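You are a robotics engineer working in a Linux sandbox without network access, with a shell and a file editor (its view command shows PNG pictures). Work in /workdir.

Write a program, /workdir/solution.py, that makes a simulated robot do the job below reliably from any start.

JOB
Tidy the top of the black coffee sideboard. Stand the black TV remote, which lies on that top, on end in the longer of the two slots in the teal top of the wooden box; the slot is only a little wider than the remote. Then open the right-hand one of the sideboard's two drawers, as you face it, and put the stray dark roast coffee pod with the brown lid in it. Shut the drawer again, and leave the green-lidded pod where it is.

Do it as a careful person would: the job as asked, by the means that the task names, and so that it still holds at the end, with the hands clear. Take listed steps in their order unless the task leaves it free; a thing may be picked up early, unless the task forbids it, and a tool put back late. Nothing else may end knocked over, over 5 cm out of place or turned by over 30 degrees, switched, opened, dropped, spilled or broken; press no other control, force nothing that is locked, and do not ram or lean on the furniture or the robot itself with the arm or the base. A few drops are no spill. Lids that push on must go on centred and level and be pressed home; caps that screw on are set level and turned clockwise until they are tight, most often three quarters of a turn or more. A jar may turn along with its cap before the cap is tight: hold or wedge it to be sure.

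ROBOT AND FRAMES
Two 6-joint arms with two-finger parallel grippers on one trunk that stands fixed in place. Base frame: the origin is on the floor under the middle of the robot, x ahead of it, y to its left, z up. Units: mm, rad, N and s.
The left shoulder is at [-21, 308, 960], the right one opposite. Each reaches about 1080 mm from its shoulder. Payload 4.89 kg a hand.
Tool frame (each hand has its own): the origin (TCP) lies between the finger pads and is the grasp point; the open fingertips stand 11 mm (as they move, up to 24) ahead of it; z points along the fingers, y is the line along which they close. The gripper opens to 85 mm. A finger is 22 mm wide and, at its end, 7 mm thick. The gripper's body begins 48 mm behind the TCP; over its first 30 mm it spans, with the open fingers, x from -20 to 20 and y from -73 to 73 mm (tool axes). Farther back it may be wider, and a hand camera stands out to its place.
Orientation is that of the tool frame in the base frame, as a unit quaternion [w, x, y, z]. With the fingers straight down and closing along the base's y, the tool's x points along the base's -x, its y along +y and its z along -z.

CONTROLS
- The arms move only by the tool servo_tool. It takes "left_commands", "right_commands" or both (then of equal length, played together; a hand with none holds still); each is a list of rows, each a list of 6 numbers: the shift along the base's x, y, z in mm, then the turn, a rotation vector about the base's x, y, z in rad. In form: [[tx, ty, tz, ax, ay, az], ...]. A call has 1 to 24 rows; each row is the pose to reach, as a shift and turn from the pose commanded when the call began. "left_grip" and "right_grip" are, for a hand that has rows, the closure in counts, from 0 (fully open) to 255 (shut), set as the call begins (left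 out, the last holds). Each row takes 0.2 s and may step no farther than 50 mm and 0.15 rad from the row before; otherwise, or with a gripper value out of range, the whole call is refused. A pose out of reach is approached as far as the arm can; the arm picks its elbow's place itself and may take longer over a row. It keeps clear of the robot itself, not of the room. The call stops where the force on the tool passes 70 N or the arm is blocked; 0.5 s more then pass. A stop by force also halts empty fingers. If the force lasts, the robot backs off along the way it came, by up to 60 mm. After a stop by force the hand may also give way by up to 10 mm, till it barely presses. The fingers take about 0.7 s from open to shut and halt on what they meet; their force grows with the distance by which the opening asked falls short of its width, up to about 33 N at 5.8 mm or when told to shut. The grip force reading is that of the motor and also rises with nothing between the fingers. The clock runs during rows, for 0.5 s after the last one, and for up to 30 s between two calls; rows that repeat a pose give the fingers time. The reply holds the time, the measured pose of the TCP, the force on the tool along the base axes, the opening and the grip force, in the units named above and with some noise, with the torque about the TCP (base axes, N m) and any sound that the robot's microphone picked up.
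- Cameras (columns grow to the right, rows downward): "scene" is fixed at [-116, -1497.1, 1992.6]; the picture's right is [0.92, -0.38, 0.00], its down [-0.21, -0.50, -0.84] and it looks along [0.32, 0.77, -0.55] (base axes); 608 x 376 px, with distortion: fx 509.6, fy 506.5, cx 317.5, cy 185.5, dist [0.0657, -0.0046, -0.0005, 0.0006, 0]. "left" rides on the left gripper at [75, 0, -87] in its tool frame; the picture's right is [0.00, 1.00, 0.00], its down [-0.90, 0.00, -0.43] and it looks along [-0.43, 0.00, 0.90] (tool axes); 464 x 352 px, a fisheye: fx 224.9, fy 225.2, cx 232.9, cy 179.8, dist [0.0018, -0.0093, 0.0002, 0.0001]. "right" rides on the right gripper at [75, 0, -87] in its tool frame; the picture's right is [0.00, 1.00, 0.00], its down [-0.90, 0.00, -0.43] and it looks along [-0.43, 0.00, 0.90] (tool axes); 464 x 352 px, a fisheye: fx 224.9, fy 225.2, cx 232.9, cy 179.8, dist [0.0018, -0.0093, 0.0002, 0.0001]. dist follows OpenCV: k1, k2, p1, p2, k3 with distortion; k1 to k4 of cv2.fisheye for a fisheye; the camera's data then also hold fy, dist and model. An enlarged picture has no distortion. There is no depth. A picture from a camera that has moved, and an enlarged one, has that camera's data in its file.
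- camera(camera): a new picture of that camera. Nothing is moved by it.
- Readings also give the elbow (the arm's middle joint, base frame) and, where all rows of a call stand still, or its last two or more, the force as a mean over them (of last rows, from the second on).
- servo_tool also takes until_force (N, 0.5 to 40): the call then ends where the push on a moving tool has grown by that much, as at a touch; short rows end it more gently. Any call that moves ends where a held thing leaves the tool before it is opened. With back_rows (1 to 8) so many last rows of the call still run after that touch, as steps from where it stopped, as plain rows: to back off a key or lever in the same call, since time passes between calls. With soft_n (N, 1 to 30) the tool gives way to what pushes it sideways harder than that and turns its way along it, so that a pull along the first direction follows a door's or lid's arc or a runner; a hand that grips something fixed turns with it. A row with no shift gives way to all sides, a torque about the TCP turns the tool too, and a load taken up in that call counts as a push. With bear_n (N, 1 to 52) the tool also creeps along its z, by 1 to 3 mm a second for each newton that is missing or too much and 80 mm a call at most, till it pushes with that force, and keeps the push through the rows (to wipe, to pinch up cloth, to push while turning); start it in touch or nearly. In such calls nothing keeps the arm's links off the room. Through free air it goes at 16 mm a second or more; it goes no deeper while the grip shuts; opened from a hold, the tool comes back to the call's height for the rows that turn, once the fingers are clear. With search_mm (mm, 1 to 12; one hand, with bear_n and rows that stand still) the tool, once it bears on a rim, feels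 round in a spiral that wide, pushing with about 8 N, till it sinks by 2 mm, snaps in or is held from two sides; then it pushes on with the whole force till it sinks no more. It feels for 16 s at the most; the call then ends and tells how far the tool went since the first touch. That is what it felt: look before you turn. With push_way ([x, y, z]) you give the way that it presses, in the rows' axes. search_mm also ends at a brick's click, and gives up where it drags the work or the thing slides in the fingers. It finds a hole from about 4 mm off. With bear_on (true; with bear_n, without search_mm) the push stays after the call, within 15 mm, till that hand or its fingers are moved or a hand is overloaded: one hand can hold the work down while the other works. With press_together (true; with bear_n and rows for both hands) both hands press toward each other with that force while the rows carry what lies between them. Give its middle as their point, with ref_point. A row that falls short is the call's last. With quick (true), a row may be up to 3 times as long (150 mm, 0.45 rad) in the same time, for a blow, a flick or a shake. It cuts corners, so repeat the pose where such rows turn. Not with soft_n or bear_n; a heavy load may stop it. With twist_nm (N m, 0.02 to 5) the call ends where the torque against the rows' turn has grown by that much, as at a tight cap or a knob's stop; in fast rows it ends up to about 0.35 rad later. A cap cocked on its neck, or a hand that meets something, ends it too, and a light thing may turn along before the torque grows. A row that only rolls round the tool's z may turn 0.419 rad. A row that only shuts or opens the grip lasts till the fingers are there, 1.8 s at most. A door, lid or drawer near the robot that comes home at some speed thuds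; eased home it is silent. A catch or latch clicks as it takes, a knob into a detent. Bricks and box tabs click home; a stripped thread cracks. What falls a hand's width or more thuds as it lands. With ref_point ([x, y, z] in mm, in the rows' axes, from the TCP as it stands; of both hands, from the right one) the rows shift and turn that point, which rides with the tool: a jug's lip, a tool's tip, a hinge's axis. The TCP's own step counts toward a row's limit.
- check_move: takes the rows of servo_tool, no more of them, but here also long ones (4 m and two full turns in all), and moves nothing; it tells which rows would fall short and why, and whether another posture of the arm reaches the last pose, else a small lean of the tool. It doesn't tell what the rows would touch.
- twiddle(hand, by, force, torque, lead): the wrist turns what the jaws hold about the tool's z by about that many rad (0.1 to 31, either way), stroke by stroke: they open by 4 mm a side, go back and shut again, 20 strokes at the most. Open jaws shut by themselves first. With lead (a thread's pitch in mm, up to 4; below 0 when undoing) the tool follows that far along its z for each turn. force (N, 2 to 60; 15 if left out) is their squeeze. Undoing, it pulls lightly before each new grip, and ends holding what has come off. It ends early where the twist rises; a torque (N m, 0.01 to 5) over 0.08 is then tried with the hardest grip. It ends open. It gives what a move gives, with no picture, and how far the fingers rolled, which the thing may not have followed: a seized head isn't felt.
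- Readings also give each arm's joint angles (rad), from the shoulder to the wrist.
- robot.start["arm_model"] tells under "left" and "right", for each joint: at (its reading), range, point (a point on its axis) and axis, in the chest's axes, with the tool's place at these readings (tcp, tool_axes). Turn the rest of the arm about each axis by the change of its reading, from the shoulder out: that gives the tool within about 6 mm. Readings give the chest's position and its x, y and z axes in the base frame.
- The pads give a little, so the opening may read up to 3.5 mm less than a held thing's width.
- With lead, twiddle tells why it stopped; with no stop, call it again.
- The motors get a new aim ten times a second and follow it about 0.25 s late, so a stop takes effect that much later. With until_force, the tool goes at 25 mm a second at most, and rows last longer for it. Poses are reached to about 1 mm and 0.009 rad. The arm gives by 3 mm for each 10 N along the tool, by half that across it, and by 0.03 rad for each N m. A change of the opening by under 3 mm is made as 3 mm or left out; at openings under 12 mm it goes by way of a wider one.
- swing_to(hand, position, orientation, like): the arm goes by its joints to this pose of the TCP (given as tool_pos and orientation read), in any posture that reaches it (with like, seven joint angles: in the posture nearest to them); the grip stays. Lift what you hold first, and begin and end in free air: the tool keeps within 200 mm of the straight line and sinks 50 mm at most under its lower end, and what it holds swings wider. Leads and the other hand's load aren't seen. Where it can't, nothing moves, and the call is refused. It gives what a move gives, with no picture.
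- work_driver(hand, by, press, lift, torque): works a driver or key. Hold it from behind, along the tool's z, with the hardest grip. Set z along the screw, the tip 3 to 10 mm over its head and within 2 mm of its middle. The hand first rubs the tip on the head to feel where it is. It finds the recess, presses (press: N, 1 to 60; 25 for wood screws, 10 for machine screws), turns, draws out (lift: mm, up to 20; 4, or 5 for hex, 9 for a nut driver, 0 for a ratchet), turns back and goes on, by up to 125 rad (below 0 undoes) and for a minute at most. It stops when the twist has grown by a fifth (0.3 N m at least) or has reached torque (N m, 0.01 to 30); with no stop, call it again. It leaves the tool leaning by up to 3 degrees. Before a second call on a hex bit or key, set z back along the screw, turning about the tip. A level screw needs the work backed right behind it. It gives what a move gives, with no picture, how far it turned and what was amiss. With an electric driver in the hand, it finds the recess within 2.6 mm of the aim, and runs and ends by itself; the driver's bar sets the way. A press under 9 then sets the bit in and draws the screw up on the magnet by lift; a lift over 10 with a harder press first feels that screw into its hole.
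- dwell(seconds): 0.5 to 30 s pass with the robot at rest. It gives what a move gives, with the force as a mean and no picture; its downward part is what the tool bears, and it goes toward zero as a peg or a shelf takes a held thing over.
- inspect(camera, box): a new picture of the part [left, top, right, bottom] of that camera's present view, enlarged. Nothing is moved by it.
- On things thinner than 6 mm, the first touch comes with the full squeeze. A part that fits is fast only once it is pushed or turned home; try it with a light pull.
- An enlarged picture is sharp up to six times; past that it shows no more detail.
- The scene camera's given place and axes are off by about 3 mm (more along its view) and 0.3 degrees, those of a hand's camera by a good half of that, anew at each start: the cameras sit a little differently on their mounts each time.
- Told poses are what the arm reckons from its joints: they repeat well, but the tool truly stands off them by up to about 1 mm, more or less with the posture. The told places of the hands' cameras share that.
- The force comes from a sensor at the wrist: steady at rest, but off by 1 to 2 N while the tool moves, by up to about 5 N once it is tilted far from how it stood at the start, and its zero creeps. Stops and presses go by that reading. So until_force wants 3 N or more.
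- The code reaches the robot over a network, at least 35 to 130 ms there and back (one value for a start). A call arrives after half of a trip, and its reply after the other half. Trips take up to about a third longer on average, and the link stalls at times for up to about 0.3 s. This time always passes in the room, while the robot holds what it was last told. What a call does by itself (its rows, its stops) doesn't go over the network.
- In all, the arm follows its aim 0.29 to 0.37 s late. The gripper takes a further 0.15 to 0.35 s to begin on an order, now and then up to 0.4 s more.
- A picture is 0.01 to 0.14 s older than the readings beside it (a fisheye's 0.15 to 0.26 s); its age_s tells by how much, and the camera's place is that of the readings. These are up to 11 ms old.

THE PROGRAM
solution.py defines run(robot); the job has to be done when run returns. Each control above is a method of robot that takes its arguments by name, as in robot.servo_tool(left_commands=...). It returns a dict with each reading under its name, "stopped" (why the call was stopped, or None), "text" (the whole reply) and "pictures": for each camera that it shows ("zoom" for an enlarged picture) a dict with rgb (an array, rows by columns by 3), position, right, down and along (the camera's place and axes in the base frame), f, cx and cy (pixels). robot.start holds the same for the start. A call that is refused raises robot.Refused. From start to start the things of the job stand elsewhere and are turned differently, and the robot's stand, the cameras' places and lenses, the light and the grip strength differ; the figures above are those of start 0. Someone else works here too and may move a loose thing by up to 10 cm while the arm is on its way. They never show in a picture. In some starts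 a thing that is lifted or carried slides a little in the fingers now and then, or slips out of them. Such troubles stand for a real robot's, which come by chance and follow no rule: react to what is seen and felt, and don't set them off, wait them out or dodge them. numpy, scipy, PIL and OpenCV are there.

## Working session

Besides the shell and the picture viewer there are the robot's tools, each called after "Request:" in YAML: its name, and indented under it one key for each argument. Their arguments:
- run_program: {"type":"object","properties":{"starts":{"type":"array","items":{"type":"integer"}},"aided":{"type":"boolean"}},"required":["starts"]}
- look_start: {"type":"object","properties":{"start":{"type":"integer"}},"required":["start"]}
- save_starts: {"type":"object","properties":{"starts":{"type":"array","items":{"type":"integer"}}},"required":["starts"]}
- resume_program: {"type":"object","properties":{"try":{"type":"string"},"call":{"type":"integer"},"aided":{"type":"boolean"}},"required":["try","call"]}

Start 0 reads:
clock: 0.0
left_tool_pos: [387.9, 17.9, 1198.9]
left_orientation: [0.001, 0.0, 1.0, -0.001]
left_force: [0.0, 0.0, 0.0]
left_torque: [0.0, 0.0, 0.0]
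left_opening: 85.2
left_finger_force: 0.0
left_joint angles: [0.625, 0.03, 0.0, 1.398, 1.429, 1.571, 0.625]
left_elbow: [66.0, 407.0, 1385.0]
right_tool_pos: [503.5, -396.0, 1163.8]
right_orientation: [0.0, -0.001, 1.0, -0.001]
right_force: [0.0, 0.0, 0.0]
right_torque: [0.0, 0.0, 0.0]
right_opening: 85.2
right_finger_force: 0.1
right_joint angles: [-0.253, -0.159, 0.0, 1.663, 1.504, 1.573, -0.253]
right_elbow: [-4.2, -396.0, 1380.0]
chest position: [0.1, 0.0, 960.0]
chest axes: [[1.0, 0.0, 0.0], [0.0, 1.0, 0.0], [0.0, 0.0, 1.0]]
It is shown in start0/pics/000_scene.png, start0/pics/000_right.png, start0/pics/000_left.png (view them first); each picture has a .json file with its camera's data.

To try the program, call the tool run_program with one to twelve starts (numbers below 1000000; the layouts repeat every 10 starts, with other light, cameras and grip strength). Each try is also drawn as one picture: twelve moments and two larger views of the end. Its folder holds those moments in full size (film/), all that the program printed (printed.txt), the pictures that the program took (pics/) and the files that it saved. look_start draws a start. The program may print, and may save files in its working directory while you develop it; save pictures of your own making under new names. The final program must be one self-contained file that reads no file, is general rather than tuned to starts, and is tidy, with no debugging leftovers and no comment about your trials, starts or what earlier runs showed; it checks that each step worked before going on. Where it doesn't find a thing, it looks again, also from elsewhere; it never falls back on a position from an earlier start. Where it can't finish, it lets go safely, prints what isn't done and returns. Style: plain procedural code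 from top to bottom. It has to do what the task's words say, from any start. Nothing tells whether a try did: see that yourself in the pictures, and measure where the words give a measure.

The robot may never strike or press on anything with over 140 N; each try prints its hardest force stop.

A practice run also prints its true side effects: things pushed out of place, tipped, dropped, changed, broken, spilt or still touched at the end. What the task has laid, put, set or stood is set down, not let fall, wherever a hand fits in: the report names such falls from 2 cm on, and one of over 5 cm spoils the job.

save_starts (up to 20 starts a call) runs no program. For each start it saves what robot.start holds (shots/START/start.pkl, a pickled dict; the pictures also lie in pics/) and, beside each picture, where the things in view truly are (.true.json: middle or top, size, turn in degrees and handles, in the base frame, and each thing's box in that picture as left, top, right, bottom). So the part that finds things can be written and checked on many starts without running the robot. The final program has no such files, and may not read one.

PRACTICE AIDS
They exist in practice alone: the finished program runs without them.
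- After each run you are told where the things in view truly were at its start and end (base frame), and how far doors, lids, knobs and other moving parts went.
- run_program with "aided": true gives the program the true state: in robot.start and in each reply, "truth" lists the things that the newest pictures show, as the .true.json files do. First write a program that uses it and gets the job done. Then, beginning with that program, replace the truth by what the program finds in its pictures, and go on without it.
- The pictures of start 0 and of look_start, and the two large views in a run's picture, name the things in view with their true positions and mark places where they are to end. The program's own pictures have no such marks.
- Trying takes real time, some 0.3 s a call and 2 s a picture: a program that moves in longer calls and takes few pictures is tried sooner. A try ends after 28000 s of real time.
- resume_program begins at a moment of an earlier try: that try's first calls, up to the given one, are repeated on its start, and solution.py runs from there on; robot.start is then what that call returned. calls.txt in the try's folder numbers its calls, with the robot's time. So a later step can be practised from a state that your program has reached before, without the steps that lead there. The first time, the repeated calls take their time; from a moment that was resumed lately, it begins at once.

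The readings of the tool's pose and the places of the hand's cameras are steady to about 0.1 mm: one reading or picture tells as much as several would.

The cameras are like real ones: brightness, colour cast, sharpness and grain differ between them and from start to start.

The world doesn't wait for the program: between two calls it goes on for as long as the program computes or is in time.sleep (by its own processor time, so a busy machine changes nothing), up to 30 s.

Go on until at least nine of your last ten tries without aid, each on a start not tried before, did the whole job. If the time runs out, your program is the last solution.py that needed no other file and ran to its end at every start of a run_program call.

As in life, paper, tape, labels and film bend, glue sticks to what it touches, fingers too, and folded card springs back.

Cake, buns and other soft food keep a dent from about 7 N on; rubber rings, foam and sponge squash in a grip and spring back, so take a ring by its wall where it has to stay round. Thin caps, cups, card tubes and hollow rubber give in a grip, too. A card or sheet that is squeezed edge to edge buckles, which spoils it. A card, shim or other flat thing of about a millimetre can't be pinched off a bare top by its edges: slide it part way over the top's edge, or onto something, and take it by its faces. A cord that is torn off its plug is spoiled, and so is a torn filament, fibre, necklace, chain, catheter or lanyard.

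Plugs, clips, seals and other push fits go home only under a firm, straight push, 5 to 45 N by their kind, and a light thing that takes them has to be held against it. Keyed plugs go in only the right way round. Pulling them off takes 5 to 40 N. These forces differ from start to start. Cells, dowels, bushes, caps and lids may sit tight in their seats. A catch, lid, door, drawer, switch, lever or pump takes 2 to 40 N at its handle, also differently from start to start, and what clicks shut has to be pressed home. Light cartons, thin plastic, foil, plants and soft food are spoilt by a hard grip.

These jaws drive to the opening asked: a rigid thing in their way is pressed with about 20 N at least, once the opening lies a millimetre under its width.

```bash
cd /workdir; ls -laR . | head -60; cat start0/pics/*.json; nproc; free -g; python3 -V; python3 -c "import cv2, scipy, numpy; print(cv2.__version__, scipy.__version__, numpy.__version__)"; pip list 2>/dev/null
```

```text
.:
total 16
drwxr-xr-x  4 agent agent 4096 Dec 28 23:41 .
drwxr-xr-x 22 root  root  4096 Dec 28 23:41 ..
drwxr-xr-x  2 agent agent 4096 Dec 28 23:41 pics
drwxr-xr-x  3 agent agent 4096 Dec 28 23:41 start0

./pics:
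total 8
drwxr-xr-x 2 agent agent 4096 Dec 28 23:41 .
drwxr-xr-x 4 agent agent 4096 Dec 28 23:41 ..

./start0:
total 12
drwxr-xr-x 3 agent agent 4096 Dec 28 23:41 .
drwxr-xr-x 4 agent agent 4096 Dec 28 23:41 ..
drwxr-xr-x 2 agent agent 4096 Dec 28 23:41 pics

./start0/pics:
total 828
drwxr-xr-x 2 agent agent   4096 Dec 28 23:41 .
drwxr-xr-x 3 agent agent   4096 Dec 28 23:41 ..
-rw-r--r-- 1 agent agent    266 Jan  1  1970 000_left.json
-rw-r--r-- 1 agent agent 214700 Jan  1  1970 000_left.png
-rw-r--r-- 1 agent agent    270 Jan  1  1970 000_right.json
-rw-r--r-- 1 agent agent 216891 Jan  1  1970 000_right.png
-rw-r--r-- 1 agent agent    278 Jan  1  1970 000_scene.json
-rw-r--r-- 1 agent agent 390688 Jan  1  1970 000_scene.png
{"position": [312.7, 18.7, 1286.7], "right": [0.0009, 1.0, -0.0018], "down": [0.9016, -0.0, 0.4325], "along": [0.4325, -0.002, -0.9016], "f": 224.9, "cx": 232.9, "cy": 179.8, "fy": 225.2, "dist": [0.0018, -0.0093, 0.0002, 0.0001], "model": "fisheye", "age_s": 0.188}{"position": [428.4, -396.9, 1251.2], "right": [-0.0012, 1.0, -0.002], "down": [0.9024, 0.002, 0.4309], "along": [0.4309, -0.0012, -0.9024], "f": 224.9, "cx": 232.9, "cy": 179.8, "fy": 225.2, "dist": [0.0018, -0.0093, 0.0002, 0.0001], "model": "fisheye", "age_s": 0.223}{"position": [-116.0, -1497.1, 1992.6], "right": [0.9235, -0.3837, 0.0], "down": [-0.2098, -0.5049, -0.8373], "along": [0.3212, 0.7732, -0.5468], "f": 509.6, "cx": 317.5, "cy": 185.5, "fy": 506.5, "dist": [0.0657, -0.0046, -0.0005, 0.0006, 0], "model": "radial", "age_s": 0.079}2
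               total        used        free      shared  buff/cache   available
Mem:               3           0           3           0           0           3
Swap:              0           0           0
Python 3.13.15
4.12.0 1.16.1 2.3.5
```

View /workdir/start0/pics/000_scene.png

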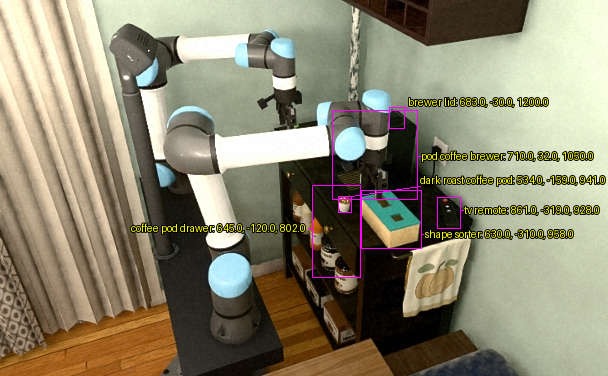

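View /workdir/start0/pics/000_right.png

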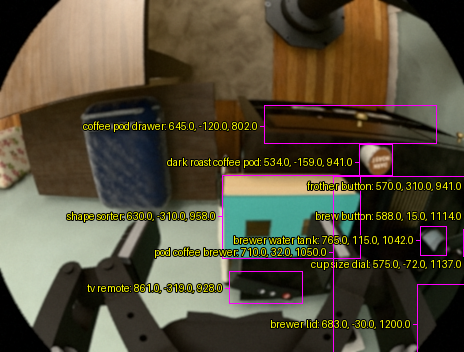

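View /workdir/start0/pics/000_left.png

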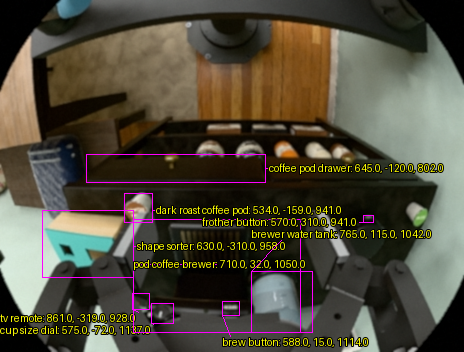

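Request:
save_starts:
  starts: [0,1,2,3,4,5,6,7,8,9,10,11,12,13,14,15,16,17,18,19]

```text
shots/0: start.pkl, pics/000_scene.true.json, pics/000_right.true.json, pics/000_left.true.json
shots/1: start.pkl, pics/000_scene.true.json, pics/000_right.true.json, pics/000_left.true.json
shots/2: start.pkl, pics/000_scene.true.json, pics/000_right.true.json, pics/000_left.true.json
shots/3: start.pkl, pics/000_scene.true.json, pics/000_right.true.json, pics/000_left.true.json
shots/4: start.pkl, pics/000_scene.true.json, pics/000_right.true.json, pics/000_left.true.json
shots/5: start.pkl, pics/000_scene.true.json, pics/000_right.true.json, pics/000_left.true.json
shots/6: start.pkl, pics/000_scene.true.json, pics/000_right.true.json, pics/000_left.true.json
shots/7: start.pkl, pics/000_scene.true.json, pics/000_right.true.json, pics/000_left.true.json
shots/8: start.pkl, pics/000_scene.true.json, pics/000_right.true.json, pics/000_left.true.json
shots/9: start.pkl, pics/000_scene.true.json, pics/000_right.true.json, pics/000_left.true.json
shots/10: start.pkl, pics/000_scene.true.json, pics/000_right.true.json, pics/000_left.true.json
shots/11: start.pkl, pics/000_scene.true.json, pics/000_right.true.json, pics/000_left.true.json
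shots/12: start.pkl, pics/000_scene.true.json, pics/000_right.true.json, pics/000_left.true.json
shots/13: start.pkl, pics/000_scene.true.json, pics/000_right.true.json, pics/000_left.true.json
shots/14: start.pkl, pics/000_scene.true.json, pics/000_right.true.json, pics/000_left.true.json
shots/15: start.pkl, pics/000_scene.true.json, pics/000_right.true.json, pics/000_left.true.json
shots/16: start.pkl, pics/000_scene.true.json, pics/000_right.true.json, pics/000_left.true.json
shots/17: start.pkl, pics/000_scene.true.json, pics/000_right.true.json, pics/000_left.true.json
shots/18: start.pkl, pics/000_scene.true.json, pics/000_right.true.json, pics/000_left.true.json
shots/19: start.pkl, pics/000_scene.true.json, pics/000_right.true.json, pics/000_left.true.json
```

Request:
look_start:
  start: 1

```text
clock: 0.0
left_tool_pos: [387.4, 29.7, 1201.2]
left_orientation: [-0.001, -0.001, 1.0, 0.0]
left_force: [0.0, 0.0, 0.0]
left_torque: [0.0, 0.0, 0.0]
left_opening: 85.1
left_finger_force: 0.1
left_joint angles: [0.607, 0.009, 0.0, 1.412, 1.421, 1.571, 0.607]
left_elbow: [59.0, 411.9, 1385.1]
right_tool_pos: [430.0, -359.8, 1227.5]
right_orientation: [0.002, 0.001, 1.0, 0.0]
right_force: [0.0, 0.0, 0.0]
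right_torque: [0.0, 0.0, 0.0]
right_opening: 85.1
right_finger_force: 0.0
right_joint angles: [-0.204, -0.307, 0.0, 1.609, 1.304, 1.571, -0.204]
right_elbow: [-64.0, -387.0, 1365.0]
chest position: [0.1, 0.0, 960.2]
chest axes: [[1.0, 0.0, 0.0], [0.0, 1.0, 0.0], [0.0, 0.0, 1.0]]
pictures: runs/002_start1/pics/000_scene.png, runs/002_start1/pics/000_right.png, runs/002_start1/pics/000_left.png
```

```bash
cd /workdir; cat shots/0/pics/000_scene.true.json; echo; cat shots/0/pics/000_right.true.json; echo; cat shots/0/pics/000_left.true.json; echo; python3 -c "
import pickle
d=pickle.load(open('shots/0/start.pkl','rb'))
for k,v in d.items():
    if k=='pictures':
        for c,p in v.items(): print(c,{a:(b if a!='rgb' else b.shape) for a,b in p.items()})
    else: print(k,repr(v))
"
```

```text
{"time_s": 0.0, "things": [{"name": "tv remote", "centre": [861.0, -319.0, 928.0], "size": [46.0, 170.0, 17.0], "yaw": -23.0, "tilt": 0, "foot_top_z": [920.0, 937.0], "box": [437, 197, 460, 228]}, {"name": "coffee pod drawer", "centre": [645.0, -120.0, 802.0], "handles": [[483.0, -120.0, 815.0]], "moves": "slides", "axis": [-1.0, 0.0, 0.0], "now": 0.0, "shut_open": [0.0, 288.0], "box": [312, 185, 360, 277]}, {"name": "dark roast coffee pod", "centre": [534.0, -159.0, 941.0], "size": [49.0, 47.0, 42.0], "yaw": -82.0, "tilt": 0, "foot_top_z": [920.0, 962.0], "box": [338, 196, 351, 212]}, {"name": "cup size dial", "centre": [575.0, -72.0, 1137.0], "handles": [[571.0, -72.0, 1137.0]], "moves": "turns", "axis": [1.0, 0.0, 0.0], "pivot": [590.0, -72.0, 1137.0], "now": 0.0, "shut_open": [0.0, 100.0]}, {"name": "brew button", "centre": [588.0, 15.0, 1114.0], "handles": [[586.0, 15.0, 1114.0]], "moves": "slides", "axis": [1.0, 0.0, 0.0], "now": -0.0, "shut_open": [0.0, 2.0]}, {"name": "shape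 sorter", "centre": [630.0, -310.0, 958.0], "size": [200.0, 110.0, 77.0], "yaw": 90.0, "tilt": 0, "foot_top_z": [920.0, 997.0], "box": [361, 190, 421, 248]}, {"name": "brewer lid", "centre": [683.0, -30.0, 1200.0], "handles": [[560.0, -30.0, 1202.0]], "moves": "turns", "axis": [0.0, 1.0, 0.0], "pivot": [785.0, -30.0, 1189.0], "now": -0.0, "shut_open": [0.0, 80.0], "box": [389, 107, 404, 128]}, {"name": "pod coffee brewer", "centre": [710.0, 32.0, 1050.0], "size": [285.0, 270.0, 260.0], "yaw": -90.0, "tilt": 0, "foot_top_z": [920.0, 1180.0], "box": [332, 110, 417, 199]}, {"name": "brewer water tank", "centre": [765.0, 115.0, 1042.0], "size": [104.0, 102.0, 200.0], "yaw": -90.0, "tilt": 0, "foot_top_z": [942.0, 1142.0]}, {"name": "frother button", "centre": [570.0, 310.0, 941.0], "handles": [[568.0, 310.0, 941.0]], "moves": "slides", "axis": [1.0, 0.0, 0.0], "now": -0.0, "shut_open": [0.0, 2.0]}]}
{"time_s": 0.0, "things": [{"name": "tv remote", "centre": [861.0, -319.0, 928.0], "size": [46.0, 170.0, 17.0], "yaw": -23.0, "tilt": 0, "foot_top_z": [920.0, 937.0], "box": [229, 271, 302, 303]}, {"name": "coffee pod drawer", "centre": [645.0, -120.0, 802.0], "handles": [[483.0, -120.0, 815.0]], "moves": "slides", "axis": [-1.0, 0.0, 0.0], "now": 0.0, "shut_open": [0.0, 288.0], "box": [264, 105, 436, 143]}, {"name": "dark roast coffee pod", "centre": [534.0, -159.0, 941.0], "size": [49.0, 47.0, 42.0], "yaw": -82.0, "tilt": 0, "foot_top_z": [920.0, 962.0], "box": [359, 144, 392, 175]}, {"name": "cup size dial", "centre": [575.0, -72.0, 1137.0], "handles": [[571.0, -72.0, 1137.0]], "moves": "turns", "axis": [1.0, 0.0, 0.0], "pivot": [590.0, -72.0, 1137.0], "now": 0.0, "shut_open": [0.0, 100.0], "box": [463, 229, 481, 255]}, {"name": "brew button", "centre": [588.0, 15.0, 1114.0],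 "handles": [[586.0, 15.0, 1114.0]], "moves": "slides", "axis": [1.0, 0.0, 0.0], "now": -0.0, "shut_open": [0.0, 2.0], "box": [475, 226, 482, 238]}, {"name": "shape sorter", "centre": [630.0, -310.0, 958.0], "size": [200.0, 110.0, 77.0], "yaw": 90.0, "tilt": 0, "foot_top_z": [920.0, 997.0], "box": [222, 175, 360, 258]}, {"name": "brewer lid", "centre": [683.0, -30.0, 1200.0], "handles": [[560.0, -30.0, 1202.0]], "moves": "turns", "axis": [0.0, 1.0, 0.0], "pivot": [785.0, -30.0, 1189.0], "now": -0.0, "shut_open": [0.0, 80.0], "box": [417, 284, 470, 363]}, {"name": "pod coffee brewer", "centre": [710.0, 32.0, 1050.0], "size": [285.0, 270.0, 260.0], "yaw": -90.0, "tilt": 0, "foot_top_z": [920.0, 1180.0], "box": [333, 176, 485, 364]}, {"name": "brewer water tank", "centre": [765.0, 115.0, 1042.0], "size": [104.0, 102.0, 200.0], "yaw": -90.0, "tilt": 0, "foot_top_z": [942.0, 1142.0], "box": [420, 226, 446, 255]}, {"name": "frother button", "centre": [570.0, 310.0, 941.0], "handles": [[568.0, 310.0, 941.0]], "moves": "slides", "axis": [1.0, 0.0, 0.0], "now": -0.0, "shut_open": [0.0, 2.0], "box": [479, 176, 485, 181]}]}
{"time_s": 0.0, "things": [{"name": "tv remote", "centre": [861.0, -319.0, 928.0], "size": [46.0, 170.0, 17.0], "yaw": -23.0, "tilt": 0, "foot_top_z": [920.0, 937.0], "box": [132, 293, 149, 309]}, {"name": "coffee pod drawer", "centre": [645.0, -120.0, 802.0], "handles": [[483.0, -120.0, 815.0]], "moves": "slides", "axis": [-1.0, 0.0, 0.0], "now": 0.0, "shut_open": [0.0, 288.0], "box": [86, 154, 265, 182]}, {"name": "dark roast coffee pod", "centre": [534.0, -159.0, 941.0], "size": [49.0, 47.0, 42.0], "yaw": -82.0, "tilt": 0, "foot_top_z": [920.0, 962.0], "box": [124, 193, 152, 222]}, {"name": "cup size dial", "centre": [575.0, -72.0, 1137.0], "handles": [[571.0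, -72.0, 1137.0]], "moves": "turns", "axis": [1.0, 0.0, 0.0], "pivot": [590.0, -72.0, 1137.0], "now": 0.0, "shut_open": [0.0, 100.0], "box": [151, 303, 173, 323]}, {"name": "brew button", "centre": [588.0, 15.0, 1114.0], "handles": [[586.0, 15.0, 1114.0]], "moves": "slides", "axis": [1.0, 0.0, 0.0], "now": -0.0, "shut_open": [0.0, 2.0], "box": [222, 301, 239, 315]}, {"name": "shape sorter", "centre": [630.0, -310.0, 958.0], "size": [200.0, 110.0, 77.0], "yaw": 90.0, "tilt": 0, "foot_top_z": [920.0, 997.0], "box": [42, 210, 133, 277]}, {"name": "brewer lid", "centre": [683.0, -30.0, 1200.0], "handles": [[560.0, -30.0, 1202.0]], "moves": "turns", "axis": [0.0, 1.0, 0.0], "pivot": [785.0, -30.0, 1189.0], "now": -0.0, "shut_open": [0.0, 80.0]}, {"name": "pod coffee brewer", "centre": [710.0, 32.0, 1050.0], "size": [285.0, 270.0, 260.0], "yaw": -90.0, "tilt": 0, "foot_top_z": [920.0, 1180.0], "box": [133, 219, 300, 332]}, {"name": "brewer water tank", "centre": [765.0, 115.0, 1042.0], "size": [104.0, 102.0, 200.0], "yaw": -90.0, "tilt": 0, "foot_top_z": [942.0, 1142.0], "box": [251, 271, 312, 332]}, {"name": "frother button", "centre": [570.0, 310.0, 941.0], "handles": [[568.0, 310.0, 941.0]], "moves": "slides", "axis": [1.0, 0.0, 0.0], "now": -0.0, "shut_open": [0.0, 2.0], "box": [363, 215, 373, 222]}]}
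stopped None
text 'clock: 0.0\nleft_tool_pos: [387.9, 17.9, 1198.9]\nleft_orientation: [0.001, 0.0, 1.0, -0.001]\nleft_force: [0.0, 0.0, 0.0]\nleft_torque: [0.0, 0.0, 0.0]\nleft_opening: 85.2\nleft_finger_force: 0.0\nleft_joint angles: [0.625, 0.03, 0.0, 1.398, 1.429, 1.571, 0.625]\nleft_elbow: [66.0, 407.0, 1385.0]\nright_tool_pos: [503.5, -396.0, 1163.8]\nright_orientation: [0.0, -0.001, 1.0, -0.001]\nright_force: [0.0, 0.0, 0.0]\nright_torque: [0.0, 0.0, 0.0]\nright_opening: 85.2\nright_finger_force: 0.1\nright_joint angles: [-0.253, -0.159, 0.0, 1.663, 1.504, 1.573, -0.253]\nright_elbow: [-4.2, -396.0, 1380.0]\nchest position: [0.1, 0.0, 960.0]\nchest axes: [[1.0, 0.0, 0.0], [0.0, 1.0, 0.0], [0.0, 0.0, 1.0]]'
clock 0.0
left_tool_pos [387.9, 17.9, 1198.9]
left_orientation [0.001, 0.0, 1.0, -0.001]
left_force [0.0, 0.0, 0.0]
left_torque [0.0, 0.0, 0.0]
left_opening 85.2
left_finger_force 0.0
left_joint angles [0.625, 0.03, 0.0, 1.398, 1.429, 1.571, 0.625]
left_elbow [66.0, 407.0, 1385.0]
right_tool_pos [503.5, -396.0, 1163.8]
right_orientation [0.0, -0.001, 1.0, -0.001]
right_force [0.0, 0.0, 0.0]
right_torque [0.0, 0.0, 0.0]
right_opening 85.2
right_finger_force 0.1
right_joint angles [-0.253, -0.159, 0.0, 1.663, 1.504, 1.573, -0.253]
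right_elbow [-4.2, -396.0, 1380.0]
chest position [0.1, 0.0, 960.0]
chest axes [[1.0, 0.0, 0.0], [0.0, 1.0, 0.0], [0.0, 0.0, 1.0]]
scene {'position': array([ -116. , -1497.1,  1992.6]), 'right': array([ 0.9235, -0.3837,  0.    ]), 'down': array([-0.2098, -0.5049, -0.8373]), 'along': array([ 0.3212,  0.7732, -0.5468]), 'f': 509.6, 'cx': 317.5, 'cy': 185.5, 'fy': 506.5, 'dist': array([ 0.0657, -0.0046, -0.0005,  0.0006,  0.    ]), 'model': 'radial', 'age_s': 0.079, 'rgb': (376, 608, 3)}
right {'position': array([ 428.4, -396.9, 1251.2]), 'right': array([-0.0012,  1.    , -0.002 ]), 'down': array([0.9024, 0.002 , 0.4309]), 'along': array([ 0.4309, -0.0012, -0.9024]), 'f': 224.9, 'cx': 232.9, 'cy': 179.8, 'fy': 225.2, 'dist': array([ 0.0018, -0.0093,  0.0002,  0.0001]), 'model': 'fisheye', 'age_s': 0.223, 'rgb': (352, 464, 3)}
left {'position': array([ 312.7,   18.7, 1286.7]), 'right': array([ 9.0e-04,  1.0e+00, -1.8e-03]), 'down': array([ 0.9016, -0.    ,  0.4325]), 'along': array([ 0.4325, -0.002 , -0.9016]), 'f': 224.9, 'cx': 232.9, 'cy': 179.8, 'fy': 225.2, 'dist': array([ 0.0018, -0.0093,  0.0002,  0.0001]), 'model': 'fisheye', 'age_s': 0.188, 'rgb': (352, 464, 3)}
arm_model {'left': {'at': [0.62518, 0.02967, 0.0, 1.39783, 1.42942, 1.57045, 0.625], 'range': [[-2.96706, 2.96706], [-1.65806, 1.95477], [0.0, 0.0], [0.03491, 2.86234], [-1.15192, 4.76475], [-2.96706, 2.96706], [-3.05433, 3.05433]], 'point': [[60.0, 420.0, 0.0], [-20.8, 308.1, 0.0], [-20.8, 308.1, 0.0], [66.1, 406.9, 424.8], [380.8, 179.9, 480.8], [306.4, 76.9, 480.8], [387.7, 18.3, 380.9]], 'axis': [[0.0, 0.0, -1.0], [0.5852, 0.8109, 0.0], [0.0, 0.0, 0.0], [0.5852, 0.8109, 0.0], [-0.5852, -0.8109, 0.0], [0.8109, -0.5852, 0.0018], [-0.0013, 0.0013, 1.0]], 'slides': [False, False, False, False, False, False, False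], 'tcp': [387.9, 18.1, 238.9], 'tool_axes': [[-1.0, 0.0002, -0.0013], [0.0002, 1.0, -0.0013], [0.0013, -0.0013, -1.0]]}, 'right': {'at': [-0.25237, -0.1597, 0.0, 1.6633, 1.50378, 1.57237, -0.25395], 'range': [[-2.96706, 2.96706], [-1.65806, 1.95477], [0.0, 0.0], [0.03491, 2.86234], [-1.15192, 4.76475], [-2.96706, 2.96706], [-3.05433, 3.05433]], 'point': [[60.0, -420.0, 0.0], [94.5, -286.4, 0.0], [94.5, -286.4, 0.0], [-3.7, -396.4, 419.6], [375.1, -494.0, 445.9], [406.8, -371.0, 445.9], [503.6, -396.1, 345.9]], 'axis': [[0.0, 0.0, 1.0], [0.2497, 0.9683, 0.0], [0.0, 0.0, 0.0], [0.2497, 0.9683, 0.0], [-0.2497, -0.9683, 0.0], [-0.9683, 0.2497, -0.0001], [-0.0003, -0.0015, -1.0]], 'slides': [False, False, False, False, False, False, False], 'tcp': [503.5, -396.3, 203.8], 'tool_axes': [[-1.0, -0.0016, 0.0003], [-0.0016, 1.0, -0.0015], [-0.0003, -0.0015, -1.0]]}}
```

```bash
cd /workdir; cat > summ.py <<'E'
import json,pickle,numpy as np
for s in range(20):
    d=pickle.load(open(f'shots/{s}/start.pkl','rb'))
    T={}
    for c in ['scene','right','left']:
        for t in json.load(open(f'shots/{s}/pics/000_{c}.true.json'))['things']: T[t['name']]=t
    print('---',s,'L',d['left_tool_pos'],'R',d['right_tool_pos'],'chest',d['chest position'],'cam',d['pictures']['scene']['position'],d['pictures']['scene']['along'], d['pictures']['right']['f'])
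    if s<10:
      for n,t in T.items():
        if n in('cup size dial','brew button','brewer water tank'):continue
        print('   ',n,t['centre'],t.get('size'),t.get('yaw'),t.get('handles'),t.get('axis') if 'drawer' in n else '',t.get('shut_open') if 'drawer' in n else '')
E
python3 summ.py
python3 -c "
from PIL import Image
for c,(w,h) in dict(scene=(608,376),right=(464,352),left=(464,352)).items():
    n=3 if c=='scene' else 4
    im=Image.new('RGB',(w*n,h*((10+n-1)//n)))
    for s in range(10):
        im.paste(Image.open(f'shots/{s}/pics/000_{c}.png'),((s%n)*w,(s//n)*h))
    im.save(f'pics/m_{c}.png')
"
```

```text
--- 0 L [387.9, 17.9, 1198.9] R [503.5, -396.0, 1163.8] chest [0.1, 0.0, 960.0] cam [ -116.  -1497.1  1992.6] [ 0.3212  0.7732 -0.5468] 224.9
    tv remote [861.0, -319.0, 928.0] [46.0, 170.0, 17.0] -23.0 None  
    coffee pod drawer [645.0, -120.0, 802.0] None None [[483.0, -120.0, 815.0]] [-1.0, 0.0, 0.0] [0.0, 288.0]
    dark roast coffee pod [534.0, -159.0, 941.0] [49.0, 47.0, 42.0] -82.0 None  
    shape sorter [630.0, -310.0, 958.0] [200.0, 110.0, 77.0] 90.0 None  
    brewer lid [683.0, -30.0, 1200.0] None None [[560.0, -30.0, 1202.0]]  
    pod coffee brewer [710.0, 32.0, 1050.0] [285.0, 270.0, 260.0] -90.0 None  
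    frother button [570.0, 310.0, 941.0] None None [[568.0, 310.0, 941.0]]  
--- 1 L [387.4, 29.7, 1201.2] R [430.0, -359.8, 1227.5] chest [0.1, 0.0, 960.2] cam [ 480.3 -917.  1663.3] [ 0.0031  0.7323 -0.6809] 224.9
    tv remote [820.0, -315.0, 928.0] [46.0, 170.0, 17.0] -132.0 None  
    coffee pod drawer [645.0, -120.0, 802.0] None None [[483.0, -120.0, 815.0]] [-1.0, 0.0, 0.0] [0.0, 288.0]
    dark roast coffee pod [550.0, -157.0, 941.0] [49.0, 47.0, 42.0] 59.0 None  
    brewer lid [683.0, -30.0, 1200.0] None None [[560.0, -30.0, 1202.0]]  
    shape sorter [630.0, -310.0, 958.0] [200.0, 110.0, 77.0] 90.0 None  
    pod coffee brewer [710.0, 32.0, 1050.0] [285.0, 270.0, 260.0] -90.0 None  
    frother button [570.0, 310.0, 941.0] None None [[568.0, 310.0, 941.0]]  
--- 2 L [387.2, 25.3, 1205.7] R [497.2, -413.9, 1163.1] chest [-0.1, 0.1, 959.7] cam [  498.3 -1018.5  1527.3] [ 0.0663  0.8705 -0.4877] 224.9
    tv remote [848.0, -202.0, 928.0] [46.0, 170.0, 17.0] 109.0 None  
    coffee pod drawer [645.0, -120.0, 802.0] None None [[483.0, -120.0, 815.0]] [-1.0, 0.0, 0.0] [0.0, 288.0]
    dark roast coffee pod [547.0, -162.0, 941.0] [49.0, 47.0, 42.0] 154.0 None  
    shape sorter [630.0, -310.0, 958.0] [200.0, 110.0, 77.0] 90.0 None  
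    brewer lid [683.0, -30.0, 1200.0] None None [[560.0, -30.0, 1202.0]]  
    pod coffee brewer [710.0, 32.0, 1050.0] [285.0, 270.0, 260.0] -90.0 None  
    remote power button [796.0, -220.0, 938.0] None None [[796.0, -220.0, 940.0]]  
    frother button [570.0, 310.0, 941.0] None None [[568.0, 310.0, 941.0]]  
--- 3 L [388.2, -4.5, 1204.0] R [523.2, -494.0, 1162.4] chest [0.1, -0.1, 960.1] cam [ -394.3 -1354.   2103.7] [ 0.4565  0.6771 -0.5772] 224.9
    tv remote [831.0, -317.0, 928.0] [46.0, 170.0, 17.0] -176.0 None  
    coffee pod drawer [645.0, -120.0, 802.0] None None [[483.0, -120.0, 815.0]] [-1.0, 0.0, 0.0] [0.0, 288.0]
    dark roast coffee pod [550.0, -200.0, 941.0] [49.0, 47.0, 42.0] -90.0 None  
    shape sorter [630.0, -310.0, 958.0] [200.0, 110.0, 77.0] 90.0 None  
    brewer lid [683.0, -30.0, 1200.0] None None [[560.0, -30.0, 1202.0]]  
    pod coffee brewer [710.0, 32.0, 1050.0] [285.0, 270.0, 260.0] -90.0 None  
    frother button [570.0, 310.0, 941.0] None None [[568.0, 310.0, 941.0]]  
--- 4 L [386.9, 31.6, 1214.8] R [519.5, -510.1, 1191.5] chest [0.0, 0.2, 960.1] cam [  636.3 -1070.3  1564.4] [-0.0748  0.8601 -0.5045] 224.9
    tv remote [804.0, -231.0, 928.0] [46.0, 170.0, 17.0] 133.0 None  
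    coffee pod drawer [645.0, -120.0, 802.0] None None [[483.0, -120.0, 815.0]] [-1.0, 0.0, 0.0] [0.0, 288.0]
    dark roast coffee pod [565.0, -161.0, 941.0] [49.0, 47.0, 42.0] 59.0 None  
    brewer lid [683.0, -30.0, 1200.0] None None [[560.0, -30.0, 1202.0]]  
    shape sorter [630.0, -310.0, 958.0] [200.0, 110.0, 77.0] 90.0 None  
    pod coffee brewer [710.0, 32.0, 1050.0] [285.0, 270.0, 260.0] -90.0 None  
    remote power button [764.0, -268.0, 938.0] None None [[764.0, -268.0, 940.0]]  
    frother button [570.0, 310.0, 941.0] None None [[568.0, 310.0, 941.0]]  
--- 5 L [469.2, 65.3, 1176.6] R [451.2, -438.0, 1217.3] chest [0.1, 0.1, 960.0] cam [ 540.7 -832.5 1773.2] [ 0.0032  0.6514 -0.7587] 224.9
    tv remote [799.0, -231.0, 928.0] [46.0, 170.0, 17.0] 54.0 None  
    coffee pod drawer [645.0, -120.0, 802.0] None None [[483.0, -120.0, 815.0]] [-1.0, 0.0, 0.0] [0.0, 288.0]
    dark roast coffee pod [550.0, -200.0, 941.0] [49.0, 47.0, 42.0] -90.0 None  
    brewer lid [683.0, -30.0, 1200.0] None None [[560.0, -30.0, 1202.0]]  
    pod coffee brewer [710.0, 32.0, 1050.0] [285.0, 270.0, 260.0] -90.0 None  
    shape sorter [630.0, -310.0, 958.0] [200.0, 110.0, 77.0] 90.0 None  
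    frother button [570.0, 310.0, 941.0] None None [[568.0, 310.0, 941.0]]  
    milk frother base [630.0, 310.0, 943.0] [116.0, 116.0, 45.0] -90.0 None  
--- 6 L [388.0, -3.2, 1231.7] R [530.7, -535.6, 1179.0] chest [-0.2, 0.2, 960.0] cam [  636.9 -1390.9  1736.4] [-0.0465  0.868  -0.4944] 224.9
    tv remote [823.0, -243.0, 928.0] [46.0, 170.0, 17.0] -70.0 None  Traceback (most recent call last):
  File "/workdir/summ.py", line 11, in <module>
    print('   ',n,t['centre'],t.get('size'),t.get('yaw'),t.get('handles'),t.get('axis') if 'drawer' in n else '',t.get('shut_open') if 'drawer' in n else '')
                  ~^^^^^^^^^^
KeyError: 'centre'
```

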